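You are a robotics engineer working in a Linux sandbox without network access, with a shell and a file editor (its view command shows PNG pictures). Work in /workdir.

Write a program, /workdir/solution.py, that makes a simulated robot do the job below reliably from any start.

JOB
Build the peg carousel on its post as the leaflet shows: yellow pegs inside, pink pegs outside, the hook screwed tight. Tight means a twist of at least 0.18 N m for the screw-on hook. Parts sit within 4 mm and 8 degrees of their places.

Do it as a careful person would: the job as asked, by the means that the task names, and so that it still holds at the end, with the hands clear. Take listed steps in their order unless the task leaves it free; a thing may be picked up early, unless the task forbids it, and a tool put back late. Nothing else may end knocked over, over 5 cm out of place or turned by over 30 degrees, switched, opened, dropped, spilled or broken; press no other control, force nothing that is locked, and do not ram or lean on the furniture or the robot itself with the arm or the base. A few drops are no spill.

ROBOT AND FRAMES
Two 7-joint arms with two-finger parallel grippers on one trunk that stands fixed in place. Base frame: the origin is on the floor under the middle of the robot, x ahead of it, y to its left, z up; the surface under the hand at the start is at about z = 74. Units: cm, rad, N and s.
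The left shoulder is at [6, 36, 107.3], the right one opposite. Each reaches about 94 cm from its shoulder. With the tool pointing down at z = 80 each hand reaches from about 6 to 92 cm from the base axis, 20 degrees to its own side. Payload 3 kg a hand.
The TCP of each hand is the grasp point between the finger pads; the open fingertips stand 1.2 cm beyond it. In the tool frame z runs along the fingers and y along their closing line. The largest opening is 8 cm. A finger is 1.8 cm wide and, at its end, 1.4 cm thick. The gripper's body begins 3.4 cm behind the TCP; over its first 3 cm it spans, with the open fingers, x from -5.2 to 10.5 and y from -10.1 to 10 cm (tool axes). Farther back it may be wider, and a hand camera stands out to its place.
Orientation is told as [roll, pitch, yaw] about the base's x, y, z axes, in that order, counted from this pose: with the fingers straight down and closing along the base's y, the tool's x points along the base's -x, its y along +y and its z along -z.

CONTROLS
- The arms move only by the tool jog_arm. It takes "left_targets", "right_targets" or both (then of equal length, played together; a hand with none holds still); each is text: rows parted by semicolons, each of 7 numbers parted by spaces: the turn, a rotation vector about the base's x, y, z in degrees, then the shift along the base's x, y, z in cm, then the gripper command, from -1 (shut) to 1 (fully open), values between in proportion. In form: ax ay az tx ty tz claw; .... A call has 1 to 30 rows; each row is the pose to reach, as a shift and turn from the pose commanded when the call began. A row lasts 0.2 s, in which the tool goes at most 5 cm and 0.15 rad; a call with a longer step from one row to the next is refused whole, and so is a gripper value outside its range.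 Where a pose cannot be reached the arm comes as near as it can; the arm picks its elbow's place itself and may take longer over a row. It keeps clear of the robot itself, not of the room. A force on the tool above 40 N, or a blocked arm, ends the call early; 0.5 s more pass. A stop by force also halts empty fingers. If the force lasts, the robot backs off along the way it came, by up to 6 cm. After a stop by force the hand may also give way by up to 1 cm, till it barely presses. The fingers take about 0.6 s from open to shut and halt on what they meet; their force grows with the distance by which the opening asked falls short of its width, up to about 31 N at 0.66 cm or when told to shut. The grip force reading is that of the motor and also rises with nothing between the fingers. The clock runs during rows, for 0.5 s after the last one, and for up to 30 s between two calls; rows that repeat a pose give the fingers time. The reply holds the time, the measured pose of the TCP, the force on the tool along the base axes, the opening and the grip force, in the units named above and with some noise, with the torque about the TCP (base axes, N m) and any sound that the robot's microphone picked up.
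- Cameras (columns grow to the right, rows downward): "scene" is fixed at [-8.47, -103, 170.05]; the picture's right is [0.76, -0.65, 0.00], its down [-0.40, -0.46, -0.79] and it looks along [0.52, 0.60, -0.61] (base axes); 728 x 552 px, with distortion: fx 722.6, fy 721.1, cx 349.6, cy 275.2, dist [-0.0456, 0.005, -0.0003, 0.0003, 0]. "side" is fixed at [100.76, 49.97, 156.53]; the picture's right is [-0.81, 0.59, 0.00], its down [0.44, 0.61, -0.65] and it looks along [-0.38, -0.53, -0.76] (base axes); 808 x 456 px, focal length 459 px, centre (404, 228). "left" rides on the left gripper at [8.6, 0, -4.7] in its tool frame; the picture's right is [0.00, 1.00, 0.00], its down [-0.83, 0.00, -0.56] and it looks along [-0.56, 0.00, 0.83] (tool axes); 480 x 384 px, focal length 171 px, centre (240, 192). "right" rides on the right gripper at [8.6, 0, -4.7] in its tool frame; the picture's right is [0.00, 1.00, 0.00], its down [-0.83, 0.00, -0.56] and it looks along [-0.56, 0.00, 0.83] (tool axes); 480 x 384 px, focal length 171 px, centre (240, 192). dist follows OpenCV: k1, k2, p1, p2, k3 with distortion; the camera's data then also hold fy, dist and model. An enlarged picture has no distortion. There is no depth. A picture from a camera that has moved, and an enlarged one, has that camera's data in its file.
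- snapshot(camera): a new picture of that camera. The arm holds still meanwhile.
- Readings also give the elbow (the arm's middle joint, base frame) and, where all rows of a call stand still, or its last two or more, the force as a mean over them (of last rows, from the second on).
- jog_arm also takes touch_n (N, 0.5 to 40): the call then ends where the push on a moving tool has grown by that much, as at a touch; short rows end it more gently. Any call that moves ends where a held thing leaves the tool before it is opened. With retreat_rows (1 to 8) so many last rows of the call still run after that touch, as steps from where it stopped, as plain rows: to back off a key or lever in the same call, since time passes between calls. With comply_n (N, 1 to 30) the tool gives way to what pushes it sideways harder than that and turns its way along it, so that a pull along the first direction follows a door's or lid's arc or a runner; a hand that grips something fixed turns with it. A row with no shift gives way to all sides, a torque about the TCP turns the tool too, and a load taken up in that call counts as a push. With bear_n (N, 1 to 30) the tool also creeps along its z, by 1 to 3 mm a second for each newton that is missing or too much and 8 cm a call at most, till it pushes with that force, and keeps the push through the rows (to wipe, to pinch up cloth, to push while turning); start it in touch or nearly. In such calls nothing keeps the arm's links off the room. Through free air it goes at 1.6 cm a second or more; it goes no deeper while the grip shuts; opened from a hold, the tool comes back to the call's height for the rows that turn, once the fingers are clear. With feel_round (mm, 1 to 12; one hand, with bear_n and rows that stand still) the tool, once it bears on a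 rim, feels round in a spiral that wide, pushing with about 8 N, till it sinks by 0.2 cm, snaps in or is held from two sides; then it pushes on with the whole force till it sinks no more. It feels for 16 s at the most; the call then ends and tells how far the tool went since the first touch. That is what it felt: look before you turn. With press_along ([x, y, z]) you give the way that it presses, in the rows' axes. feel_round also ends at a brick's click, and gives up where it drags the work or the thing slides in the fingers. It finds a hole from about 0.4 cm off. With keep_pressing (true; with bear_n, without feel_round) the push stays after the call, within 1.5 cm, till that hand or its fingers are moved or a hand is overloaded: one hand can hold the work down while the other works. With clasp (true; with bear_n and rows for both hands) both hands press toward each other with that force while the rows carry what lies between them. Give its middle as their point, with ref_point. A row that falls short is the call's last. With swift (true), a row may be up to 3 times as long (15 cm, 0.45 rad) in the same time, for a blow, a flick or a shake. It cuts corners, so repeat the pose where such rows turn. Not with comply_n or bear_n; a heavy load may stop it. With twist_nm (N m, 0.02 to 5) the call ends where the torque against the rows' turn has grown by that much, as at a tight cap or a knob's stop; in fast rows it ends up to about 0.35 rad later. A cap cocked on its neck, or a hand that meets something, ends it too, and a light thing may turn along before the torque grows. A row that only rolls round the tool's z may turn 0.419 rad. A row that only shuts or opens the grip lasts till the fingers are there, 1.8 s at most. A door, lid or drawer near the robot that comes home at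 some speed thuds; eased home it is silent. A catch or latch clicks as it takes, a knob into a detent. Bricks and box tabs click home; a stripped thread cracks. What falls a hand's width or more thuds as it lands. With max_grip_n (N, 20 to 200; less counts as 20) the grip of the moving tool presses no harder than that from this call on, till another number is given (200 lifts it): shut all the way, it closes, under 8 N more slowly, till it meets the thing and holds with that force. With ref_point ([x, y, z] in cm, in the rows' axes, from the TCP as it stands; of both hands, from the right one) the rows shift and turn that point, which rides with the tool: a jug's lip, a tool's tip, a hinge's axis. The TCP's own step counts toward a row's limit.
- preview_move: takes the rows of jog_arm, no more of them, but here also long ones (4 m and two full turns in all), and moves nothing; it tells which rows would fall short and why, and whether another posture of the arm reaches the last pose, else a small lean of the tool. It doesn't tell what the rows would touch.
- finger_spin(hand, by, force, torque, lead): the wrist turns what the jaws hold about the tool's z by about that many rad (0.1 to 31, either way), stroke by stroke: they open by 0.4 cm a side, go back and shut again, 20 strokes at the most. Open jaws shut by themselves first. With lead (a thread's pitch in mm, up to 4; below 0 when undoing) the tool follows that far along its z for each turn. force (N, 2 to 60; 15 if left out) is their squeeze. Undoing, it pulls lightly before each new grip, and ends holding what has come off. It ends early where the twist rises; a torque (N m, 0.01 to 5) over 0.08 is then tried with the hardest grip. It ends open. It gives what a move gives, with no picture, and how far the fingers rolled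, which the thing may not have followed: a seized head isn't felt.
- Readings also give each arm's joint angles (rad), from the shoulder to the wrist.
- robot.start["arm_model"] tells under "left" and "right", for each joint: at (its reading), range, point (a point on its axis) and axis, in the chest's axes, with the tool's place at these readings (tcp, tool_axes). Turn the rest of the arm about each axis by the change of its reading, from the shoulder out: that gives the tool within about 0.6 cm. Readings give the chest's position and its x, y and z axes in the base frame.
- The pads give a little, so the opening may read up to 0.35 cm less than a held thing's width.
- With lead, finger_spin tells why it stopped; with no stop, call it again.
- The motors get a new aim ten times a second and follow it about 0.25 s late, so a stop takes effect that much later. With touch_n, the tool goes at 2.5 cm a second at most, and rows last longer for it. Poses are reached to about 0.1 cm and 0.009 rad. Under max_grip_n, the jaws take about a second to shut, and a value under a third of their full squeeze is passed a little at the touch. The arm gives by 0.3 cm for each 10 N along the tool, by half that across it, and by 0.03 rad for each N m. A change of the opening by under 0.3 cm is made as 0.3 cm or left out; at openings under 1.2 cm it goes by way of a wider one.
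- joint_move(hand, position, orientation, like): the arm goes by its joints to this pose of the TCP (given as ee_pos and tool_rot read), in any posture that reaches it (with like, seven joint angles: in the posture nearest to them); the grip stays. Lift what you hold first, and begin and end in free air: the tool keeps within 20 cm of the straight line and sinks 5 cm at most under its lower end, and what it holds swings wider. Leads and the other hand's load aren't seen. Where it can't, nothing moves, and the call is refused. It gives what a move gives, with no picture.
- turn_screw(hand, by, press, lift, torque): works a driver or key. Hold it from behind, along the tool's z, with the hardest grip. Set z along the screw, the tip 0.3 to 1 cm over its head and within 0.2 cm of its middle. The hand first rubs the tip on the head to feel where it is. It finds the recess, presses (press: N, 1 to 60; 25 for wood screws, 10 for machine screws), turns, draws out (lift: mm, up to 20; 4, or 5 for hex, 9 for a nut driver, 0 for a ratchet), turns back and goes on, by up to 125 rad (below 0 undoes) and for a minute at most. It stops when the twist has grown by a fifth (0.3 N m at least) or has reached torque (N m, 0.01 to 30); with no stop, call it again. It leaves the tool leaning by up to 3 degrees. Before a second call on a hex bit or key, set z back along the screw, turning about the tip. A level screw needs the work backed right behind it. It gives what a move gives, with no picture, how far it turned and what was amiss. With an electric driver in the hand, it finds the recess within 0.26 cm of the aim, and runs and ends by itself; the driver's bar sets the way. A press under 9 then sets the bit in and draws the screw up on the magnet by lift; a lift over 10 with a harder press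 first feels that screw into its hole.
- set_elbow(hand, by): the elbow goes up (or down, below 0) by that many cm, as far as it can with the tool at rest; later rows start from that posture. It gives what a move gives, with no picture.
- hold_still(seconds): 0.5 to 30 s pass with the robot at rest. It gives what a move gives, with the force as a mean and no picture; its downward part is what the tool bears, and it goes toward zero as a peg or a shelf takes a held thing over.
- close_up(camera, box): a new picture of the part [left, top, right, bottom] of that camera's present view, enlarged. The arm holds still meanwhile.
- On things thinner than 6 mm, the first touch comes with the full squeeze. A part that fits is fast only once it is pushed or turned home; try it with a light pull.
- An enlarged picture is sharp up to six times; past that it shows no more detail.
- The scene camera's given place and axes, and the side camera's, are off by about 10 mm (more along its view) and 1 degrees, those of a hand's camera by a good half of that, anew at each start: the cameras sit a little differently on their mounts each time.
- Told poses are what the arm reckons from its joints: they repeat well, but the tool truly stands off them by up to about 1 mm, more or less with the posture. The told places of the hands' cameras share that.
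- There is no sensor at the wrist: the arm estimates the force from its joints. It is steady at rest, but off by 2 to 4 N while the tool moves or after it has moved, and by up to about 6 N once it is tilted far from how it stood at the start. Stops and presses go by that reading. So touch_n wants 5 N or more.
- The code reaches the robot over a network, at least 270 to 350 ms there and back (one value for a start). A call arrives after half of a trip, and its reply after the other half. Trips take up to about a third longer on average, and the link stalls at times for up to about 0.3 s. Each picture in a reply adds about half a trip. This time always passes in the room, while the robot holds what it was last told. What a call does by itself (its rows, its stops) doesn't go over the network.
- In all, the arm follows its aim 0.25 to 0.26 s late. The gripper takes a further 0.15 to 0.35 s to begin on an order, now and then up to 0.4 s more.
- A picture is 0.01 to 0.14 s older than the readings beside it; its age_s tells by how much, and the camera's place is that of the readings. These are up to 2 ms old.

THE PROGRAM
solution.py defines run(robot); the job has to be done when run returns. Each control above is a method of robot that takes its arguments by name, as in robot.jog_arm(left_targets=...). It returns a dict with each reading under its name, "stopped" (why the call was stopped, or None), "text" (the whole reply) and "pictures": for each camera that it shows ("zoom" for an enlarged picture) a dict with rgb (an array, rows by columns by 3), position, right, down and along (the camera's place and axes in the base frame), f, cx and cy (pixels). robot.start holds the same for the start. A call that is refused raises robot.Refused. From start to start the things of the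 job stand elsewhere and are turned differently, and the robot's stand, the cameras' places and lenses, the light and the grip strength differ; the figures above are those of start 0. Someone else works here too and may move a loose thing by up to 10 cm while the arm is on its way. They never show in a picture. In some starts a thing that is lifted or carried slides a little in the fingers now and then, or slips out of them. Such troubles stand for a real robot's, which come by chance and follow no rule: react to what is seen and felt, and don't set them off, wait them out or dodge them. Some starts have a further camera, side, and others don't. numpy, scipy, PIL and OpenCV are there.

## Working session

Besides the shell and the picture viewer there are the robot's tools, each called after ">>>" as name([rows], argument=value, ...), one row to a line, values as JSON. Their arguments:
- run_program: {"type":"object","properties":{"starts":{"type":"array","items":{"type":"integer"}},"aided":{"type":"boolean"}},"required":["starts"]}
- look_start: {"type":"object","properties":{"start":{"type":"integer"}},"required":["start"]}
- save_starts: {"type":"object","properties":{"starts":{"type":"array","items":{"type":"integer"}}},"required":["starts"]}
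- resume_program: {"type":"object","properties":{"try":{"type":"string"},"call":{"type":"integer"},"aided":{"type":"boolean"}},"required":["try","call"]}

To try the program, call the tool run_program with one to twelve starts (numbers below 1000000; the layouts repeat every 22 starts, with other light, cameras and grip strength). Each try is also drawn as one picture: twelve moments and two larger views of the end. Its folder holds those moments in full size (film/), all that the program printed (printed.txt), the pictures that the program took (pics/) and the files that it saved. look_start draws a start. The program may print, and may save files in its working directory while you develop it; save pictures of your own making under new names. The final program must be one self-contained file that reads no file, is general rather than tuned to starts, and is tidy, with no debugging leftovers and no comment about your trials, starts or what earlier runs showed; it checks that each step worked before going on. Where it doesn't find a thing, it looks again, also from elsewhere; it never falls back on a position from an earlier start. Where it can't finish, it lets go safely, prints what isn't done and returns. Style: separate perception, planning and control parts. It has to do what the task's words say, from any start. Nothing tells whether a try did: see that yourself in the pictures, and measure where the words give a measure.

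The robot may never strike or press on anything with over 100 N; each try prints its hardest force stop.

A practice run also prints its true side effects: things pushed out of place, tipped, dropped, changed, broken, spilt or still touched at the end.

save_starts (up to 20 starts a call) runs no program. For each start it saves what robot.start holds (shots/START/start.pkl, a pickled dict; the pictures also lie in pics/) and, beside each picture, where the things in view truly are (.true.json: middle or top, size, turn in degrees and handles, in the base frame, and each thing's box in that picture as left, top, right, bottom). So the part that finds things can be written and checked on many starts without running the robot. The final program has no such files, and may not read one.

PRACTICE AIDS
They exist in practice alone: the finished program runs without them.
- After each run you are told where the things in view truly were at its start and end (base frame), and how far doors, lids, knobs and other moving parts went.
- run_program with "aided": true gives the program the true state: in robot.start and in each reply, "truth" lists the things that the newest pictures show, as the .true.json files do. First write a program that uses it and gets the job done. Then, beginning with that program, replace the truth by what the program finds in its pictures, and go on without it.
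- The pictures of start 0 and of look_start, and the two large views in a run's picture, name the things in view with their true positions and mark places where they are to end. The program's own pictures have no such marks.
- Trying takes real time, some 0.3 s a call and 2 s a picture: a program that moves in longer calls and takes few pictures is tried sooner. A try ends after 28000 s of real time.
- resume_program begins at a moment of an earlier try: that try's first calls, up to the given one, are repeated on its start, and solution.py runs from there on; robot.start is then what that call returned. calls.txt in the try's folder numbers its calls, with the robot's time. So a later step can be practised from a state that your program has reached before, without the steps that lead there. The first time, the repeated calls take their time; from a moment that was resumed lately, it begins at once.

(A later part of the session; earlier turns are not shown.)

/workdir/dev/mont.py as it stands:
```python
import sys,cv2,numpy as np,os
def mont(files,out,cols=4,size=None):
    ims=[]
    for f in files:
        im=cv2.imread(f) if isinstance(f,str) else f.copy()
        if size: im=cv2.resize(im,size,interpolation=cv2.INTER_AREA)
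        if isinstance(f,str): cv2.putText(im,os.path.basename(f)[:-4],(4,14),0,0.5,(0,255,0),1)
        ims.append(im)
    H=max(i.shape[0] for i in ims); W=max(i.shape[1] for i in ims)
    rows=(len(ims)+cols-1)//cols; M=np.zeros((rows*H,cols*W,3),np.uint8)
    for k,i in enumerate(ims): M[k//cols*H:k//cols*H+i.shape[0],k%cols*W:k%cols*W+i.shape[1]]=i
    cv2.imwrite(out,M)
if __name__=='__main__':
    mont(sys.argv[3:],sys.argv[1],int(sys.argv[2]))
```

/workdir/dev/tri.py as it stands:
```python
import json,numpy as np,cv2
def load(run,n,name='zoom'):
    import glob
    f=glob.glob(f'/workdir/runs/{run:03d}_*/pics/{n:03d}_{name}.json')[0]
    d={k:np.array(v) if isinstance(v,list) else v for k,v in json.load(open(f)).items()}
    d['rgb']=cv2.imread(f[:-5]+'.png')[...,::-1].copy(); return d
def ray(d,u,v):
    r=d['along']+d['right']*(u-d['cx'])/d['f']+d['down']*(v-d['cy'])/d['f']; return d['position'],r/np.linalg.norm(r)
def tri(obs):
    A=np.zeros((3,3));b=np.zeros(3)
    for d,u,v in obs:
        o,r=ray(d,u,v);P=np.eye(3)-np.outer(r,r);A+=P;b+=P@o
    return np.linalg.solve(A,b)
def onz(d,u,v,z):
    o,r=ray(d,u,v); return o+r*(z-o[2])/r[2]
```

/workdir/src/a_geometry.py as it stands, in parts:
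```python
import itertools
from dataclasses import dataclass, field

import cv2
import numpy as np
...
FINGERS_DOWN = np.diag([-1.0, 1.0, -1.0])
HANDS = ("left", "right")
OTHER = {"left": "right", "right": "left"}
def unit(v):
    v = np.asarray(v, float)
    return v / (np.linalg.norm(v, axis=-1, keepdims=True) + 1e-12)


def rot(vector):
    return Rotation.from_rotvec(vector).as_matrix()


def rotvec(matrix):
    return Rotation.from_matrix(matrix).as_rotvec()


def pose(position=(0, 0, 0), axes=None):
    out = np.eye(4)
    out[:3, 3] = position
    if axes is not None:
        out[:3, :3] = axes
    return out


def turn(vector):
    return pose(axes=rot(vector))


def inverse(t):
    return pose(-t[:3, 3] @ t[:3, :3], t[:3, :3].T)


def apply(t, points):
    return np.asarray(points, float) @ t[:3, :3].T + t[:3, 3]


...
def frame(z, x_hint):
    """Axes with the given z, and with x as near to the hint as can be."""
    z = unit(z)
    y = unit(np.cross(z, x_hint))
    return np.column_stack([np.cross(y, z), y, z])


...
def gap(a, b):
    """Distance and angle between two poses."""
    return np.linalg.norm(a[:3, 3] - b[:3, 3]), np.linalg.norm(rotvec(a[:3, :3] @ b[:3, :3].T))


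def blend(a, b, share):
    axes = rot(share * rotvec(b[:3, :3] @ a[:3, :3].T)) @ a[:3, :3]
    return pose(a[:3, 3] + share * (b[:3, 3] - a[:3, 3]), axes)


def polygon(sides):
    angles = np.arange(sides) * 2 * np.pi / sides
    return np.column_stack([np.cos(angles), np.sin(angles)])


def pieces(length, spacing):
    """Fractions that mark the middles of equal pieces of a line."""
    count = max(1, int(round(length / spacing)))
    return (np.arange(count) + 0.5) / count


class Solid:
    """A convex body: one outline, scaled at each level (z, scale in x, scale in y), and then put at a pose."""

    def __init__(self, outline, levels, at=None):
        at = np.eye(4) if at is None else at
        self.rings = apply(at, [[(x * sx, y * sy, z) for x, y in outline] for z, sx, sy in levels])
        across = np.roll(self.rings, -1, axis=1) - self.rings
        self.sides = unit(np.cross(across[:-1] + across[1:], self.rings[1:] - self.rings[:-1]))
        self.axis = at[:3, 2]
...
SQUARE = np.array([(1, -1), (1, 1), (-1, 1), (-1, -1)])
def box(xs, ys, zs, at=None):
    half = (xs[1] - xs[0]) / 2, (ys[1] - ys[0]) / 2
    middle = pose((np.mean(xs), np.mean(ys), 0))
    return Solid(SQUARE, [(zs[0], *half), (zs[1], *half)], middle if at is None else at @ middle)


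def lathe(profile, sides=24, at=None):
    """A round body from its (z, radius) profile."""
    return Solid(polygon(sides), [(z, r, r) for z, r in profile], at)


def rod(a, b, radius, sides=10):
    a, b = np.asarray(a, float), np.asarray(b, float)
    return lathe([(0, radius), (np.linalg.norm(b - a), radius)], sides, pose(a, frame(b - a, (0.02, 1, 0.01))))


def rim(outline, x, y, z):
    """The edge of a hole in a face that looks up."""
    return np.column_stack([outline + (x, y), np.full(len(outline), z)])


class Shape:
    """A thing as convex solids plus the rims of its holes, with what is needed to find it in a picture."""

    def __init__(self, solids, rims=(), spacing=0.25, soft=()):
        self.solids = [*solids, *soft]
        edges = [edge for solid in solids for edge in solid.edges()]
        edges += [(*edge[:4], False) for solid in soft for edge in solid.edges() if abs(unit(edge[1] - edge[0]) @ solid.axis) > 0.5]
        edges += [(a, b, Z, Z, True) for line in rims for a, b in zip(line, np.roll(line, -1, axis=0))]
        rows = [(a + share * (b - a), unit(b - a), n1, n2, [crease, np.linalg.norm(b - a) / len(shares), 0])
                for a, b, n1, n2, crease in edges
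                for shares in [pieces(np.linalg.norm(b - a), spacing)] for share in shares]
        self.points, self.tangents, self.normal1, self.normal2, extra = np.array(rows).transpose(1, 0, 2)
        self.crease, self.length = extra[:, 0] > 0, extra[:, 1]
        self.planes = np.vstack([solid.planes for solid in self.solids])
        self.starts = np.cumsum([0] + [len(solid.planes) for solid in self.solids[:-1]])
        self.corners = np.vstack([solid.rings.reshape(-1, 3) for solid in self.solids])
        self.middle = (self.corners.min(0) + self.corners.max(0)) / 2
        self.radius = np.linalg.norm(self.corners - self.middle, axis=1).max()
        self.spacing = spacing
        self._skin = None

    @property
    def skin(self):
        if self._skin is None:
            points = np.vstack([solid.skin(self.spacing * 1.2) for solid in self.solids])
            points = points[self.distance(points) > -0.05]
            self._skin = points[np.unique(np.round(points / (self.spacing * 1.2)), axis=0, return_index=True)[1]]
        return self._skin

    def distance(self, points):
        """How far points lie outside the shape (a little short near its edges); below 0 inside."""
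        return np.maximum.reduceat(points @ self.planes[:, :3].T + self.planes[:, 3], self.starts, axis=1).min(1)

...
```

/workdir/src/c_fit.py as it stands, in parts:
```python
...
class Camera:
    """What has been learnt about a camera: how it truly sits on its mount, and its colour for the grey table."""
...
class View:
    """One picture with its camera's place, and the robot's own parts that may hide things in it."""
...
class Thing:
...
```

View /workdir/dev/m.png

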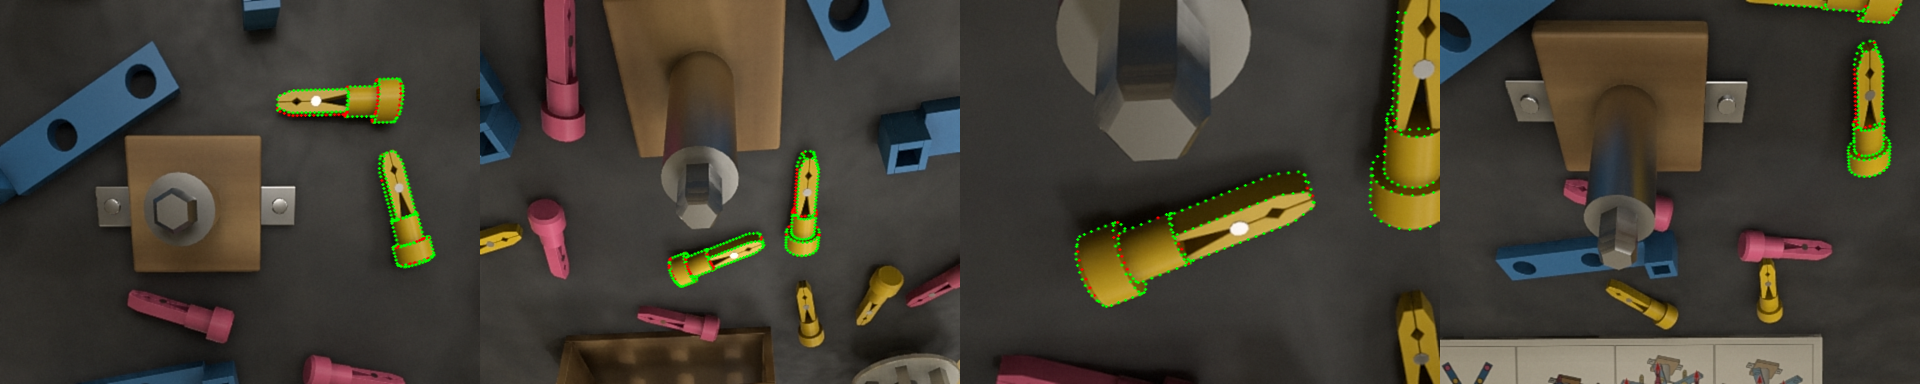

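```bash
cd /workdir; python3 - <<'EOF'
s=open('src/a_geometry.py').read()
s=s.replace("""from dataclasses import dataclass, field
""","""from dataclasses import dataclass, field
from functools import cached_property, lru_cache
""")
old=s[s.index("    def __init__(self, solids, rims=(), spacing=0.25, soft=()):"):s.index("    def distance(self, points):")]
new='''    def __init__(self, solids, rims=(), spacing=0.25, soft=()):
        self.solids = [*solids, *soft]
        edges = [edge for solid in solids for edge in solid.edges()]
        edges += [(*edge[:4], False) for solid in soft for edge in solid.edges()
                  if abs(unit(edge[1] - edge[0]) @ solid.axis) > 0.5]
        edges += [(a, b, Z, Z, True) for line in rims for a, b in zip(line, np.roll(line, -1, axis=0))]
        rows = [(a + share * (b - a), unit(b - a), n1, n2, [crease, np.linalg.norm(b - a) / len(shares), 0])
                for a, b, n1, n2, crease in edges
                for shares in [pieces(np.linalg.norm(b - a), spacing)] for share in shares]
        self.points, self.tangents, self.normal1, self.normal2, extra = np.array(rows).transpose(1, 0, 2)
        self.crease, self.length = extra[:, 0] > 0, extra[:, 1]
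        self.planes = np.vstack([solid.planes for solid in self.solids])
        self.starts = np.cumsum([0] + [len(solid.planes) for solid in self.solids[:-1]])
        self.corners = np.vstack([solid.rings.reshape(-1, 3) for solid in self.solids])
        self.middle = (self.corners.min(0) + self.corners.max(0)) / 2
        self.radius = np.linalg.norm(self.corners - self.middle, axis=1).max()
        self.spacing = spacing

    @cached_property
    def skin(self):
        """Points spread evenly over the outer surface."""
        points = np.vstack([solid.skin(self.spacing * 1.2) for solid in self.solids])
        return thinned(points[self.distance(points) > -0.05], self.spacing * 1.2)

'''
s=s.replace(old,new)
s=s.replace('''class Solid:''','''def thinned(points, spacing):
    return points[np.unique(np.round(points / spacing), axis=0, return_index=True)[1]]


class Solid:''')
open('src/a_geometry.py','w').write(s)
EOF
cat > src/b_shapes.py <<'EOF'


# ======================================================================================================================
# The things of the job, as measured. Each frame has its z up where the thing sits in the finished carousel.
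# ======================================================================================================================

ARM_THICKNESS, ARM_WIDTH, ARM_END, ARM_SOCKET_TOP = 1.2, 2.7, 12.5, 2.8
ARM_HOLES = {"yellow": 5.3, "pink": 10.8}
HUB_DECK, HUB_PIN_RADIUS, HUB_PIN_TOP, HUB_SHOULDER, HUB_TOP = 2.9, 3.5, 5.6, 5.7, 7.4
PEG_LENGTH, PEG_HEAD, PEG_HEAD_RADIUS, PEG_SHANK_END = 6.9, 1.3, 1.1, 2.9
HOOK_RING_MIDDLE, HOOK_RING_RADIUS, HOOK_WIRE = 5.4, 1.7, 0.42
POST_PLATE, SPIGOT_LENGTH = 1.0, 2.15
RACK_HALF, RACK_TOP, RACK_PITCH = (9.9, 7.2), 6.0, 5.1
RACK_HOLES = [(i * RACK_PITCH, j * RACK_PITCH, RACK_TOP) for i in (-1.5, -0.5, 0.5, 1.5) for j in (-1, 0, 1)]
LEAFLET_WIDTH, LEAFLET_HEIGHT, LEAFLET_LEAN = 42.0, 29.7, 0.47

ARM = Shape([box((1.025, ARM_END), (-ARM_WIDTH / 2, ARM_WIDTH / 2), (0, ARM_THICKNESS)),
             box((-1.025, 1.025), (-0.93, 0.93), (0, ARM_SOCKET_TOP))],
            [rim(SQUARE * (0.625, 0.525), 0, 0, ARM_SOCKET_TOP),
             *(rim(polygon(20) * 0.88, x, 0, ARM_THICKNESS) for x in ARM_HOLES.values())])

HUB = Shape([lathe([(0, 1.5), (2.4, 1.5)]), lathe([(2.4, 5.1), (HUB_DECK, 5.1)], 48),
             lathe([(HUB_DECK, 1.2), (HUB_SHOULDER, 1.2)]), lathe([(HUB_SHOULDER, 0.8), (7.1, 0.8), (HUB_TOP, 0.6)]),
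             *(Solid(SQUARE, [(HUB_DECK, 0.6, 0.5), (5.33, 0.6, 0.5), (HUB_PIN_TOP, 0.45, 0.35)],
                     turn(Z * k * np.pi / 3) @ pose((HUB_PIN_RADIUS, 0, 0))) for k in range(6))])

PEG = Shape([lathe([(-PEG_HEAD, PEG_HEAD_RADIUS), (-0.2, PEG_HEAD_RADIUS), (0, 0.88)]),
             lathe([(-PEG_SHANK_END, 0.78), (-PEG_HEAD, 0.78)]),
             Solid(SQUARE, [(-PEG_LENGTH, 0.3, 0.42), (-6.1, 0.59, 0.42), (-PEG_SHANK_END, 0.59, 0.42)])])


def hook_shape():
    bend = np.linspace(-1.39, 3.25, 11)
    path = [(0, 0, 2.4), (0, 0, 3.5),
            *((HOOK_RING_RADIUS * np.cos(a), 0, HOOK_RING_MIDDLE + HOOK_RING_RADIUS * np.sin(a)) for a in bend)]
    return Shape([lathe([(0, 2.9), (0.5, 2.9)], 40), lathe([(0.5, 1.5), (2.2, 1.5), (2.4, 1.3)])],
                 soft=[rod(a, b, HOOK_WIRE) for a, b in zip(path, path[1:])])


HOOK = hook_shape()
POST_FOOT = Shape([box((-4, 4), (-4, 4), (0, POST_PLATE)), box((-1.2, 1.2), (-6.2, 6.2), (0, 0.22))])


@lru_cache(None)
def post_shape(height):
    """The post above its plate, with the origin on the shoulder that the hub rests on."""
    return Shape([lathe([(POST_PLATE - height, 1.6), (0, 1.6)]),
                  lathe([(0, 0.92), (SPIGOT_LENGTH - 0.28, 0.92), (SPIGOT_LENGTH, 0.7)], 6)])


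def rack_shape():
    (a, b), board, floor, wall = RACK_HALF, 0.8, 0.5, 0.6
    return Shape([box((-a, a), (-b, b), (RACK_TOP - board, RACK_TOP)), box((-a, a), (-b, b), (0, floor)),
                  box((-a, wall - a), (-b, b), (floor, RACK_TOP - board)),
                  box((a - wall, a), (-b, b), (floor, RACK_TOP - board))],
                 [rim(polygon(16) * 0.9, *hole) for hole in RACK_HOLES], 0.4)


RACK = rack_shape()
LEAFLET = Shape([box((0, 0.2), (-LEAFLET_WIDTH / 2, LEAFLET_WIDTH / 2), (0, LEAFLET_HEIGHT), turn(Y * LEAFLET_LEAN))],
                spacing=0.9)

# The gripper, in its tool frame.
FINGER_REACH, FINGER_HALF_WIDTH, MAX_OPENING = 1.2, 0.9, 8.0
CAMERA_MOUNT = pose((8.6, 0, -4.7), frame((-0.56, 0, 0.83), Y))
PALM_SOLIDS = [Solid(SQUARE, [(-12.4, 3.2, 10.3), (-9.0, 3.2, 10.3), (-3.4, 1.9, 10.2)]),
               box((-5.25, -2.0), (-1.6, 1.6), (-8.1, -4.45)),
               lathe([(-25.0, 4.7), (-10.6, 4.7)], 10),
               box((-3.8, 3.8), (-9.7, 0), (-15.6, -11.0))]
CAMERA_SOLIDS = [box((-1.45, 1.45), (-1.45, 1.45), (-3.0, -0.3), CAMERA_MOUNT), rod((3, 0, -9.3), (8.5, 0, -7.2), 0.7, 6)]


def finger_solid(opening, side):
    outline = np.array([(1, 0), (1, 1), (-1, 1), (-1, 0)])
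    levels = [(-3.4, 1.08, 2.56), (-2.15, 1.05, 2.56), (FINGER_REACH, FINGER_HALF_WIDTH, 1.42)]
    return Solid(outline, levels, turn(Z * np.pi * (side < 0)) @ pose((0, opening / 2, 0)))


FINGER = Shape([finger_solid(0, 1)])
GRIPPER_BODY = Shape(PALM_SOLIDS + CAMERA_SOLIDS, spacing=0.7)


@lru_cache(None)
def _gripper_shape(opening, with_camera):
    return Shape([finger_solid(opening, 1), finger_solid(opening, -1), *PALM_SOLIDS, *CAMERA_SOLIDS * with_camera], spacing=0.6)


def gripper_shape(opening, with_camera=True):
    return _gripper_shape(round(float(opening), 1), with_camera)
EOF
cat > src/e_kinematics.py <<'EOF'


# ======================================================================================================================
# Planning, part 1: the arms' postures, and the room that the robot needs
# ======================================================================================================================

def rotation_errors(targets, actual):
    return Rotation.from_matrix(targets @ actual.transpose(0, 2, 1)).as_rotvec()


class Chain:
    """One arm's kinematics, for many postures at a time."""
    EASY = np.array([0.0, 0.2, 0.0, 1.9, 0.0, 1.2, -0.78])
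    STIFFNESS = np.array([0.05, 0.02, 0.3, 0.0, 0.12, 0.03, 0.02])
    STRAIGHT_ELBOW = 0.55

    def __init__(self, model, chest):
        self.zero = np.array(model["at"])
        self.low, self.high = np.array(model["range"]).T
        self.low[3] = max(self.low[3], self.STRAIGHT_ELBOW)
        self.points = apply(chest, model["point"])
        self.axes = unit(model["axis"]) @ chest[:3, :3].T
        self.tool = chest @ pose(model["tcp"], Rotation.from_matrix(np.transpose(model["tool_axes"])).as_matrix())
        self.cross = np.array([np.cross(np.eye(3), axis) for axis in self.axes])

    def forward(self, q):
        """Joint axes, points on them, and tool poses."""
        change = np.atleast_2d(q) - self.zero
        axes, points = np.empty((2, len(change), 7, 3))
        link = np.tile(np.eye(4), (len(change), 1, 1))
        step = link.copy()
        for i, cross in enumerate(self.cross):
            axes[:, i] = link[:, :3, :3] @ self.axes[i]
            points[:, i] = link[:, :3, :3] @ self.points[i] + link[:, :3, 3]
            angle = change[:, i, None, None]
            step[:, :3, :3] = np.eye(3) + np.sin(angle) * cross + (1 - np.cos(angle)) * (cross @ cross)
            step[:, :3, 3] = self.points[i] - step[:, :3, :3] @ self.points[i]
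            link = link @ step
        return axes, points, link @ self.tool

    def strain(self, q):
        """A cost for awkward postures and for nearness to the joints' limits, with its gradient."""
        low, high = np.maximum(self.low + 0.4 - q, 0), np.maximum(q - self.high + 0.4, 0)
        cost = (self.STIFFNESS * (q - self.EASY) ** 2 + 12 * (low ** 2 + high ** 2)).sum(-1)
        return cost, 2 * self.STIFFNESS * (q - self.EASY) + 24 * (high - low)

    def solve(self, targets, seeds, rounds=12, relax=0.0):
        """Postures near the seeds that reach the targets, and whether each does."""
        q = np.array(seeds, float).reshape(-1, 7)
        targets = np.broadcast_to(targets, (len(q), 4, 4))
        for left in range(rounds, -1, -1):
            axes, points, tools = self.forward(q)
            error = np.hstack([(targets[:, :3, 3] - tools[:, :3, 3]) / 30, rotation_errors(targets[:, :3, :3], tools[:, :3, :3])])
            if not left:
                break
            slope = np.concatenate([np.cross(axes, tools[:, None, :3, 3] - points) / 30, axes], axis=2)
            wish = (-relax * (left > 4) * self.strain(q)[1]).clip(-0.15, 0.15)
            rest = error - np.einsum("nij,ni->nj", slope, wish)
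            square = slope.transpose(0, 2, 1) @ slope + 1e-3 * np.eye(6)
            step = wish + (slope @ np.linalg.solve(square, rest[..., None]))[..., 0]
            q = (q + step / np.maximum(np.abs(step).max(1, keepdims=True) / 0.4, 1)).clip(self.low + 0.05, self.high - 0.05)
        return q, np.abs(error).max(1) < 0.005

    def best_postures(self, targets, near=None, nearness=0.15):
        """For each target the easiest posture and its cost, which is infinite where there is none."""
        targets = np.reshape(targets, (-1, 4, 4))
        seeds = [self.EASY + (swing, 0, -swing, 0, 0, 0, roll) for swing in (0, -0.9, 0.9) for roll in (-2, 0, 2)]
        seeds = np.array(seeds + ([] if near is None else [near]))
        q, reached = self.solve(np.repeat(targets, len(seeds), axis=0), np.tile(seeds, (len(targets), 1)), 32, 0.5)
        cost = self.strain(q)[0] + (0 if near is None else nearness * np.abs(q - near).max(1))
        cost = np.where(reached, cost, np.inf).reshape(len(targets), -1)
        best = cost.argmin(1)
        rows = np.arange(len(targets))
        return q.reshape(len(targets), -1, 7)[rows, best], cost[rows, best]

    def follow(self, q, targets):
        """The postures along a series of near poses, starting from q; None where the arm can't follow."""
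        out = []
        for target in targets:
            found, reached = self.solve(target, q, 9, 0.1)
            if not reached[0] or np.abs(found[0] - q).max() > 1.2:
                return None
            q = found[0]
            out.append(q)
        return np.array(out)

    def balls(self, q):
        """Middles and radii of balls that enclose the upper arm, the forearm and the wrist."""
        axes, points, _ = self.forward(q)
        shoulder, upper, elbow, wrist, flange = (points[:, i] for i in (1, 2, 3, 5, 6))
        beside = axes[:, 5] * 5
        middles = [shoulder + share * (upper - shoulder) for share in (0.4, 0.7, 1.0)]
        middles += [elbow + share * (wrist - elbow) for share in (0, 0.17, 0.34, 0.5, 0.67, 0.84)]
        middles += [wrist, wrist + beside, wrist - beside, flange - 10.7 * unit(self.forward(q)[2][:, :3, 2])]
        return np.stack(middles, axis=1), np.array([8, 8, 9, 10, 9, 8, 8.5, 9.5, 9.5, 7, 7, 7, 7.5])


class BodyField:
    """Distances from the gripper's body, looked up in a grid."""
    LOW, HIGH, CELL, FAR = np.array([-10, -15, -29]), np.array([16, 15, 1.5]), 0.25, 4.0

    def __init__(self):
        xs, ys, zs = (np.arange(a, b + 0.01, self.CELL) for a, b in zip(self.LOW, self.HIGH))
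        plane = np.stack(np.meshgrid(ys, zs, indexing="ij"), -1).reshape(-1, 2)
        slices = [GRIPPER_BODY.distance(np.column_stack([np.full(len(plane), x), plane])) for x in xs]
        self.grid = np.minimum(np.reshape(slices, (len(xs), len(ys), len(zs))), self.FAR).astype(np.float32)
        self.top = np.array(self.grid.shape) - 1

    def __call__(self, points):
        cell = ((points - self.LOW.astype(np.float32)) / np.float32(self.CELL) + np.float32(0.5)).astype(np.int32)
        return self.grid[tuple(cell[..., i].clip(0, self.top[i]) for i in range(3))]


@lru_cache(None)
def body_field():
    return BodyField()


def in_tool_frames(tools, points):
    return (points.astype(np.float32) - tools[:, None, :3, 3].astype(np.float32)) @ tools[:, :3, :3].astype(np.float32)


def batches(tools, points):
    size = max(1, 400000 // max(len(points), 1))
    return [slice(start, start + size) for start in range(0, len(tools), size)]


def near_tools(tools, points, reach):
    places = tools[:, :3, 3]
    return points[((points > places.min(0) - reach) & (points < places.max(0) + reach)).all(1)]


def body_clearance(tools, points):
    """For each tool pose, how near the gripper's body comes to any of the points (4 cm at most)."""
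    points = near_tools(tools, points, 30)
    if not len(points):
        return np.full(len(tools), BodyField.FAR)
    return np.concatenate([body_field()(in_tool_frames(tools[part], points)).min(1) for part in batches(tools, points)])


def finger_clearance(tools, openings, points):
    """For each tool pose, how near the fingers come to any of the points (3 cm at most)."""
    points = near_tools(tools, points, 10)
    openings = np.broadcast_to(openings, len(tools))
    out = np.full(len(tools), 3.0)
    for part in batches(tools, points) if len(points) else ():
        local = in_tool_frames(tools[part], points)
        x, y, z = np.abs(local[..., 0]), np.abs(local[..., 1]) - openings[part, None].astype(np.float32) / 2, local[..., 2]
        thickness = np.minimum(1.42 + 0.34 * (FINGER_REACH - z), 2.56)
        outside = np.maximum(np.maximum(x - 0.95, np.maximum(-y, y - thickness)), np.maximum(z - FINGER_REACH, -3.4 - z))
        out[part] = np.minimum(outside.min(1), 3.0)
    return out


def lowest(tools, corners):
    """For each pose, the height of the lowest of these corners that ride with it."""
    return (tools[:, 2, :3] @ corners.T).min(1) + tools[:, 2, 3]


def fingertip_depth(tools, openings):
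    """How far the fingers reach below the TCP."""
    up, half = tools[:, 2, :3], np.asarray(openings) / 2
    tip = np.abs(up[:, 0]) * 0.8 + np.abs(up[:, 1]) * (half + 1.42) - up[:, 2] * FINGER_REACH
    knuckle = np.abs(up[:, 0]) * 1.05 + np.abs(up[:, 1]) * (half + 2.56) + up[:, 2] * 2.15
    return np.maximum(tip, knuckle)
EOF
cat > src/g_control.py <<'EOF'


# ======================================================================================================================
# Control: the calls to the robot
# ======================================================================================================================

class Trouble(Exception):
    """A step went wrong; it may be tried again."""


class Rig:
    """The robot's controls, in terms of poses."""
    SHUT = -1.0

    def __init__(self, robot):
        self.robot = robot
        self.reading = robot.start
        chest = pose(self.reading["chest position"], np.transpose(self.reading["chest axes"]))
        self.chains = {hand: Chain(self.reading["arm_model"][hand], chest) for hand in HANDS}
        self.cameras = {hand: Camera() for hand in HANDS}
        self.claws = {hand: self.claw_for(self.opening(hand)) for hand in HANDS}

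    @staticmethod
    def claw_for(opening):
        return float(np.clip(2 * opening / MAX_OPENING - 1, -1, 1))

    def tool(self, hand):
        axes = Rotation.from_euler("xyz", self.reading[f"{hand}_tool_rot"]).as_matrix() @ FINGERS_DOWN
        return pose(self.reading[f"{hand}_ee_pos"], axes)

    def joints(self, hand):
        return np.array(self.reading[f"{hand}_joint angles"])

    def opening(self, hand):
        return self.reading[f"{hand}_opening"]

    def force(self, hand):
        return np.array(self.reading[f"{hand}_wrist_force"])

    def gripper(self, hand, with_camera=True):
        return Thing("gripper", gripper_shape(self.opening(hand), with_camera), self.tool(hand))

    @property
    def stopped(self):
        return self.reading["stopped"]

    def call(self, name, **given):
        try:
            self.reading = getattr(self.robot, name)(**given)
        except self.robot.Refused as refusal:
            raise Trouble(f"{name} was refused: {refusal}") from None

    def glide(self, hand, *targets, step=3.5, swing=0.13, **options):
        """Straight on through these tool poses. Tells whether the tool got to the last one."""
        path, last = [], self.tool(hand)
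        for target in targets:
            far, angle = gap(last, target)
            count = int(max(1, np.ceil(far / step), np.ceil(angle / swing)))
            path += [blend(last, target, (k + 1) / count) for k in range(count)]
            last = target
        for first in range(0, len(path), 30):
            start = self.tool(hand)
            rows = [(*np.degrees(rotvec(at[:3, :3] @ start[:3, :3].T)), *(at[:3, 3] - start[:3, 3]), self.claws[hand])
                    for at in path[first:first + 30]]
            self.jog(hand, rows, **options)
            if self.stopped:
                return False
        far, angle = gap(self.tool(hand), last)
        return far < 0.4 and angle < 0.03

    def jog(self, hand, rows, **options):
        text = "; ".join(" ".join(f"{value:.3f}" for value in row) for row in rows)
        self.call("jog_arm", **{f"{hand}_targets": text}, **options)

    def swing(self, hand, target, posture):
        """By the joints to a tool pose. Tells whether the tool got there."""
        angles = Rotation.from_matrix(target[:3, :3] @ FINGERS_DOWN).as_euler("xyz")
        self.call("joint_move", hand=hand, position=target[:3, 3].tolist(), orientation=angles.tolist(), like=posture.tolist())
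        far, angle = gap(self.tool(hand), target)
        return not self.stopped and far < 0.5 and angle < 0.04

    def set_opening(self, hand, opening):
        self.claws[hand] = self.claw_for(opening)
        self.jog(hand, [(0, 0, 0, 0, 0, 0, self.claws[hand])] * 2)

    def shut(self, hand):
        """Grips with full force and gives the opening that is left."""
        self.set_opening(hand, 0)
        return self.opening(hand)

    def view(self, hand, point=None, radius=None):
        """A picture from the hand's camera: the whole view, or the ball of that radius round a point enlarged."""
        if point is None:
            picture = self.robot.snapshot(camera=hand)["pictures"][hand]
        else:
            picture = self.robot.close_up(camera=hand, box=self.zoom_box(hand, point, radius))["pictures"]["zoom"]
        return View(picture, self.cameras[hand], [self.gripper(hand, False), self.gripper(OTHER[hand])])

    def zoom_box(self, hand, point, radius):
        lens = self.robot.start["pictures"][hand]
        size = np.array(lens["rgb"].shape[1::-1])
        local = apply(inverse(self.tool(hand) @ CAMERA_MOUNT @ self.cameras[hand].correction), point)
        depth = max(local[2], 1.0)
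        middle = local[:2] / depth * lens["f"] + (lens["cx"], lens["cy"])
        half = size / 2 * np.clip(2 * radius * lens["f"] * np.linalg.norm(local) / depth ** 2 / size[1], 1 / 6, 1)
        middle = np.clip(middle, half, size - half)
        return [int(round(value)) for value in (*(middle - half), *(middle + half))]
EOF
cat > dev/head.py <<'EOF'
import sys,pickle,time,os
sys.path.insert(0,'/workdir/dev')
import glob as _g
for _f in sorted(_g.glob('/workdir/src/*.py')): exec(compile(open(_f).read(),_f,'exec'))
np.set_printoptions(precision=2,suppress=True,linewidth=200)
EOF
cat > solution.py <<'EOF'
exec(open('/workdir/dev/head.py').read())
def eye_pose(eye,pitch,yaw):
    R=rot(Z*yaw)@rot(Y*pitch)@FINGERS_DOWN
    return pose(np.array(eye)-R@CAMERA_MOUNT[:3,3],R)
def run(robot):
    rig=Rig(robot); log=[]
    def go(h,T):
        t=time.time(); q,c=rig.chains[h].best_postures(T,rig.joints(h)); t1=time.time()-t
        t0=rig.reading['t']; dq=np.abs(q[0]-rig.joints(h)).max()
        ok=rig.swing(h,T,q[0]); print(h,ok,c,q[0],rig.joints(h)-q[0],'%.2f'%t1,'dq %.2f dt %.1f'%(dq,rig.reading['t']-t0))
    go('right',eye_pose((36,-45,114),.3,0))
    for e,p in(((40,5,113),.3),((66,5,113),.15),((66,30,113),.15),((38,32,113),.3)):
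        go('left',eye_pose(e,p,0)); rig.view('left')
    go('left',eye_pose((32,40,116),.0,0))
    for e,p in(((40,-20,113),.3),((64,-20,113),.15),((66,-48,113),.15),((38,-48,113),.3)):
        go('right',eye_pose(e,p,0)); rig.view('right')
EOF
```

```text
(no output)
```

>>> run_program(starts=[0,3,20])

```text
start 0: the program ran to its end; ended at 29 s after 18 calls; force stops 0; side effects: none; picture: runs/007_start0/film.png
truly, at the start (base frame, cm): carousel hub middle [46.0, 14.9, 77.7], turned -71.0 degrees; carousel arm middle [58.8, -22.2, 75.4], turned 120.0 degrees; carousel arm middle [50.6, -37.9, 75.4], turned -92.0 degrees; carousel arm middle [75.6, -19.2, 75.4], turned -79.0 degrees; carousel arm middle [85.7, -52.7, 75.4], turned -55.0 degrees; carousel arm middle [71.7, -38.9, 75.4], turned 104.0 degrees; carousel arm middle [46.5, -11.7, 75.4], turned -175.0 degrees; swivel peg middle [50.8, 3.7, 74.8], turned -8.0 degrees; swivel peg middle [56.1, 5.1, 74.8], turned -170.0 degrees; swivel peg middle [63.2, -2.2, 74.8], turned 109.0 degrees; swivel peg middle [57.2, -6.6, 74.8], turned -180.0 degrees; swivel peg middle [79.9, -4.8, 74.8], turned 101.0 degrees; swivel peg middle [82.0, -15.6, 74.8], turned 140.0 degrees; swivel peg middle [74.5, -4.4, 74.9], turned 5.0 degrees; swivel peg middle [79.8, 25.9, 74.8], turned 148.0 degrees; swivel peg middle [69.8, -16.2, 74.9], turned -33.0 degrees
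truly, at the end (base frame, cm): carousel hub middle [46.0, 14.9, 77.7], turned -71.0 degrees; carousel arm middle [58.8, -22.2, 75.4], turned 120.0 degrees; carousel arm middle [50.6, -37.9, 75.4], turned -92.0 degrees; carousel arm middle [75.6, -19.2, 75.4], turned -79.0 degrees; carousel arm middle [85.7, -52.7, 75.4], turned -55.0 degrees; carousel arm middle [71.7, -38.9, 75.4], turned 104.0 degrees; carousel arm middle [46.5, -11.7, 75.4], turned -175.0 degrees; swivel peg middle [50.8, 3.7, 74.8], turned -8.0 degrees; swivel peg middle [56.1, 5.1, 74.8], turned -170.0 degrees; swivel peg middle [63.2, -2.2, 74.8], turned 109.0 degrees; swivel peg middle [57.2, -6.6, 74.8], turned -180.0 degrees; swivel peg middle [79.9, -4.8, 74.8], turned 101.0 degrees; swivel peg middle [82.0, -15.6, 74.8], turned 140.0 degrees; swivel peg middle [74.5, -4.4, 74.9], turned 5.0 degrees; swivel peg middle [79.8, 25.9, 74.8], turned 148.0 degrees; swivel peg middle [69.8, -16.2, 74.9], turned -33.0 degrees
right True [0.08] [-0.19 -0.33 -0.02  2.38 -0.07  1.38 -0.18] [ 0.01 -0.   -0.01  0.    0.    0.    0.  ] 0.02 dq 0.40 dt 1.8
left True [0.09] [0.51 0.05 0.08 2.   0.17 1.34 0.53] [-0.1  -0.    0.1   0.   -0.   -0.01  0.  ] 0.01 dq 0.22 dt 2.2
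left True [inf] [0.4  0.96 0.03 0.6  0.04 1.76 0.42] [ 0.01  0.04 -0.02 -0.12  0.02  0.04 -0.  ] 0.01 dq 1.40 dt 4.2
left True [0.14] [ 0.09  0.53 -0.    1.29  0.01  1.47  0.08] [ 0. -0. -0.  0.  0. -0.  0.] 0.03 dq 0.81 dt 3.6
left True [0.18] [ 0.07 -0.28  0.02  2.36  0.03  1.36  0.08] [ 0.02 -0.   -0.02  0.   -0.   -0.    0.01] 0.02 dq 1.07 dt 3.5
left True [0.08] [-0.12 -0.66  0.    2.58  0.    1.22 -0.12] [ 0. -0. -0.  0. -0. -0.  0.] 0.01 dq 0.38 dt 2.2
right True [0.1] [ 0.25 -0.15  0.08  2.23  0.11  1.35  0.29] [-0.03 -0.    0.03 -0.    0.    0.   -0.  ] 0.01 dq 0.47 dt 1.8
right True [0.16] [0.22 0.52 0.02 1.31 0.03 1.46 0.23] [-0.03 -0.    0.05  0.   -0.02 -0.    0.01] 0.01 dq 0.91 dt 3.1
right True [0.08] [-0.15  0.57 -0.03  1.23 -0.01  1.49 -0.17] [ 0.02 -0.   -0.03  0.01  0.02 -0.   -0.01] 0.02 dq 0.41 dt 2.4
right True [0.18] [-0.23 -0.24 -0.03  2.32 -0.09  1.35 -0.23] [ 0. -0. -0. -0. -0. -0. -0.] 0.01 dq 1.08 dt 3.4

start 3: the program ran to its end; ended at 27 s after 18 calls; force stops 0; side effects: none; picture: runs/007_start3/film.png
truly, at the start (base frame, cm): carousel hub middle [69.7, -21.7, 77.7], turned 125.0 degrees; carousel arm middle [43.9, -56.0, 75.4], turned 146.0 degrees; carousel arm middle [72.2, -57.1, 75.4], turned -179.0 degrees; carousel arm middle [57.0, -41.1, 75.4], turned -167.0 degrees; carousel arm middle [44.2, -28.1, 75.4], turned 6.0 degrees; carousel arm middle [71.6, -45.4, 75.4], turned 106.0 degrees; carousel arm middle [47.2, -12.2, 75.4], turned -97.0 degrees; swivel peg middle [54.2, -19.2, 75.4], turned -151.0 degrees; swivel peg middle [56.9, -6.3, 74.8], turned 11.0 degrees; swivel peg middle [75.3, 7.4, 74.8], turned -169.0 degrees; swivel peg middle [45.2, -1.1, 74.8], turned 94.0 degrees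; swivel peg middle [71.8, -8.3, 74.9], turned -74.0 degrees; swivel peg middle [51.8, -13.7, 74.8], turned 65.0 degrees; swivel peg middle [78.2, -10.5, 74.8], turned -98.0 degrees; swivel peg middle [52.2, 18.6, 74.8], turned -97.0 degrees; swivel peg middle [37.7, -13.5, 74.8], turned 148.0 degrees
truly, at the end (base frame, cm): carousel hub middle [69.7, -21.7, 77.7], turned 125.0 degrees; carousel arm middle [43.9, -56.0, 75.4], turned 146.0 degrees; carousel arm middle [72.2, -57.1, 75.4], turned -179.0 degrees; carousel arm middle [57.0, -41.1, 75.4], turned -167.0 degrees; carousel arm middle [44.2, -28.1, 75.4], turned 6.0 degrees; carousel arm middle [71.6, -45.4, 75.4], turned 106.0 degrees; carousel arm middle [47.2, -12.2, 75.4], turned -97.0 degrees; swivel peg middle [54.2, -19.2, 75.4], turned -151.0 degrees; swivel peg middle [56.9, -6.3, 74.8], turned 11.0 degrees; swivel peg middle [75.3, 7.4, 74.8], turned -169.0 degrees; swivel peg middle [45.2, -1.1, 74.8], turned 94.0 degrees; swivel peg middle [71.8, -8.3, 74.9], turned -74.0 degrees; swivel peg middle [51.8, -13.7, 74.8], turned 65.0 degrees; swivel peg middle [78.2, -10.5, 74.8], turned -98.0 degrees; swivel peg middle [52.2, 18.6, 74.8], turned -97.0 degrees; swivel peg middle [37.7, -13.5, 74.8], turned 148.0 degrees
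right True [0.07] [-0.19 -0.33 -0.02  2.38 -0.07  1.38 -0.18] [ 0.  0. -0. -0.  0. -0. -0.] 0.01 dq 0.34 dt 1.4
left True [0.12] [0.51 0.05 0.08 2.   0.17 1.34 0.53] [ 0.11 -0.   -0.11 -0.    0.01 -0.   -0.01] 0.02 dq 0.45 dt 1.8
left True [inf] [0.4  0.96 0.03 0.6  0.04 1.76 0.42] [ 0.02  0.02 -0.06 -0.09  0.05  0.02 -0.01] 0.01 dq 1.40 dt 4.1
left True [0.14] [ 0.09  0.53 -0.    1.29  0.01  1.47  0.08] [ 0.01  0.   -0.01 -0.    0.01  0.   -0.  ] 0.02 dq 0.77 dt 3.0
left True [0.18] [ 0.07 -0.28  0.02  2.36  0.03  1.36  0.08] [ 0.03  0.   -0.03 -0.   -0.01  0.    0.01] 0.02 dq 1.08 dt 3.4
left True [0.08] [-0.12 -0.66  0.    2.58  0.    1.22 -0.12] [ 0.  0. -0.  0. -0. -0. -0.] 0.02 dq 0.38 dt 2.3
right True [0.1] [ 0.25 -0.15  0.08  2.22  0.11  1.35  0.29] [-0.01  0.    0.01 -0.   -0.    0.    0.  ] 0.01 dq 0.47 dt 1.8
right True [0.16] [0.22 0.52 0.02 1.31 0.03 1.46 0.23] [-0.03  0.01  0.03 -0.01 -0.01  0.01  0.01] 0.01 dq 0.91 dt 3.1
right True [0.07] [-0.15  0.57 -0.03  1.23 -0.01  1.49 -0.17] [ 0.03  0.   -0.04 -0.    0.02  0.   -0.01] 0.01 dq 0.40 dt 2.2
right True [0.18] [-0.23 -0.24 -0.03  2.32 -0.08  1.35 -0.23] [ 0.   -0.   -0.    0.   -0.   -0.    0.01] 0.01 dq 1.09 dt 3.3

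start 20: the program ran to its end; ended at 31 s after 18 calls; force stops 0; side effects: none; picture: runs/007_start20/film.png
truly, at the start (base frame, cm): carousel hub middle [28.1, 21.5, 77.7], turned 90.0 degrees; carousel arm middle [29.3, -14.0, 75.4], turned 101.0 degrees; carousel arm middle [50.4, -4.2, 75.4], turned -79.0 degrees; carousel arm middle [53.5, -19.5, 75.4], turned 67.0 degrees; carousel arm middle [42.4, -32.8, 75.4], turned -128.0 degrees; carousel arm middle [62.2, 10.3, 75.4], turned 91.0 degrees; carousel arm middle [36.8, -5.6, 75.4], turned -86.0 degrees; swivel peg middle [39.6, 50.2, 74.8], turned -86.0 degrees; swivel peg middle [48.0, 28.0, 74.8], turned 170.0 degrees; swivel peg middle [43.7, 29.3, 74.8], turned -70.0 degrees; swivel peg middle [31.9, 41.9, 74.8], turned 141.0 degrees; swivel peg middle [42.0, 21.2, 74.8], turned 44.0 degrees; swivel peg middle [64.2, 28.2, 74.8], turned -152.0 degrees; swivel peg middle [56.3, 28.9, 74.8], turned -135.0 degrees; swivel peg middle [57.4, 24.1, 74.8], turned -80.0 degrees; swivel peg middle [57.7, 50.5, 74.9], turned -85.0 degrees
truly, at the end (base frame, cm): carousel hub middle [28.1, 21.5, 77.7], turned 90.0 degrees; carousel arm middle [29.3, -14.0, 75.4], turned 101.0 degrees; carousel arm middle [50.4, -4.2, 75.4], turned -79.0 degrees; carousel arm middle [53.5, -19.5, 75.4], turned 67.0 degrees; carousel arm middle [42.4, -32.8, 75.4], turned -128.0 degrees; carousel arm middle [62.2, 10.3, 75.4], turned 91.0 degrees; carousel arm middle [36.8, -5.6, 75.4], turned -86.0 degrees; swivel peg middle [39.6, 50.2, 74.8], turned -86.0 degrees; swivel peg middle [48.0, 28.0, 74.8], turned 170.0 degrees; swivel peg middle [43.7, 29.3, 74.8], turned -70.0 degrees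; swivel peg middle [31.9, 41.9, 74.8], turned 141.0 degrees; swivel peg middle [42.0, 21.2, 74.8], turned 44.0 degrees; swivel peg middle [64.2, 28.2, 74.8], turned -152.0 degrees; swivel peg middle [56.3, 28.9, 74.8], turned -135.0 degrees; swivel peg middle [57.4, 24.1, 74.8], turned -80.0 degrees; swivel peg middle [57.7, 50.5, 74.9], turned -85.0 degrees
right True [0.15] [-0.17 -0.33 -0.03  2.38 -0.07  1.38 -0.18] [ 0.01 -0.   -0.01  0.   -0.   -0.    0.  ] 0.01 dq 0.91 dt 2.4
left True [0.15] [0.51 0.05 0.08 2.   0.17 1.34 0.53] [-0.07 -0.    0.07  0.   -0.   -0.    0.01] 0.02 dq 0.61 dt 2.2
left True [inf] [0.4  0.97 0.03 0.6  0.04 1.76 0.42] [-0.    0.02  0.   -0.08 -0.    0.01 -0.  ] 0.01 dq 1.40 dt 3.9
left True [0.13] [ 0.09  0.54 -0.    1.28  0.01  1.47  0.08] [ 0.03 -0.   -0.04  0.01  0.02 -0.   -0.01] 0.01 dq 0.77 dt 3.2
left True [0.18] [ 0.07 -0.28  0.02  2.36  0.03  1.36  0.08] [ 0.   -0.   -0.    0.   -0.   -0.01 -0.  ] 0.03 dq 1.07 dt 3.3
left True [0.08] [-0.12 -0.66  0.    2.58  0.    1.22 -0.12] [-0. -0.  0. -0.  0.  0. -0.] 0.03 dq 0.38 dt 2.5
right True [0.1] [ 0.25 -0.14  0.08  2.22  0.11  1.35  0.29] [-0.02 -0.    0.02  0.    0.   -0.   -0.  ] 0.01 dq 0.46 dt 2.5
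right True [0.16] [0.22 0.52 0.02 1.31 0.03 1.46 0.23] [-0.03 -0.    0.04  0.   -0.02 -0.    0.  ] 0.01 dq 0.91 dt 3.9
right True [0.07] [-0.15  0.57 -0.03  1.23 -0.01  1.49 -0.17] [ 0.02 -0.   -0.04  0.    0.02 -0.   -0.01] 0.01 dq 0.40 dt 2.4
right True [0.18] [-0.23 -0.24 -0.03  2.32 -0.08  1.35 -0.23] [ 0.   -0.   -0.01  0.01  0.   -0.    0.  ] 0.02 dq 1.08 dt 3.4
```

```bash
cd /workdir
python3 dev/mont.py dev/m.png 4 $(ls runs/007_start20/pics/*.png | tail -8)
```

```text
(no output)
```

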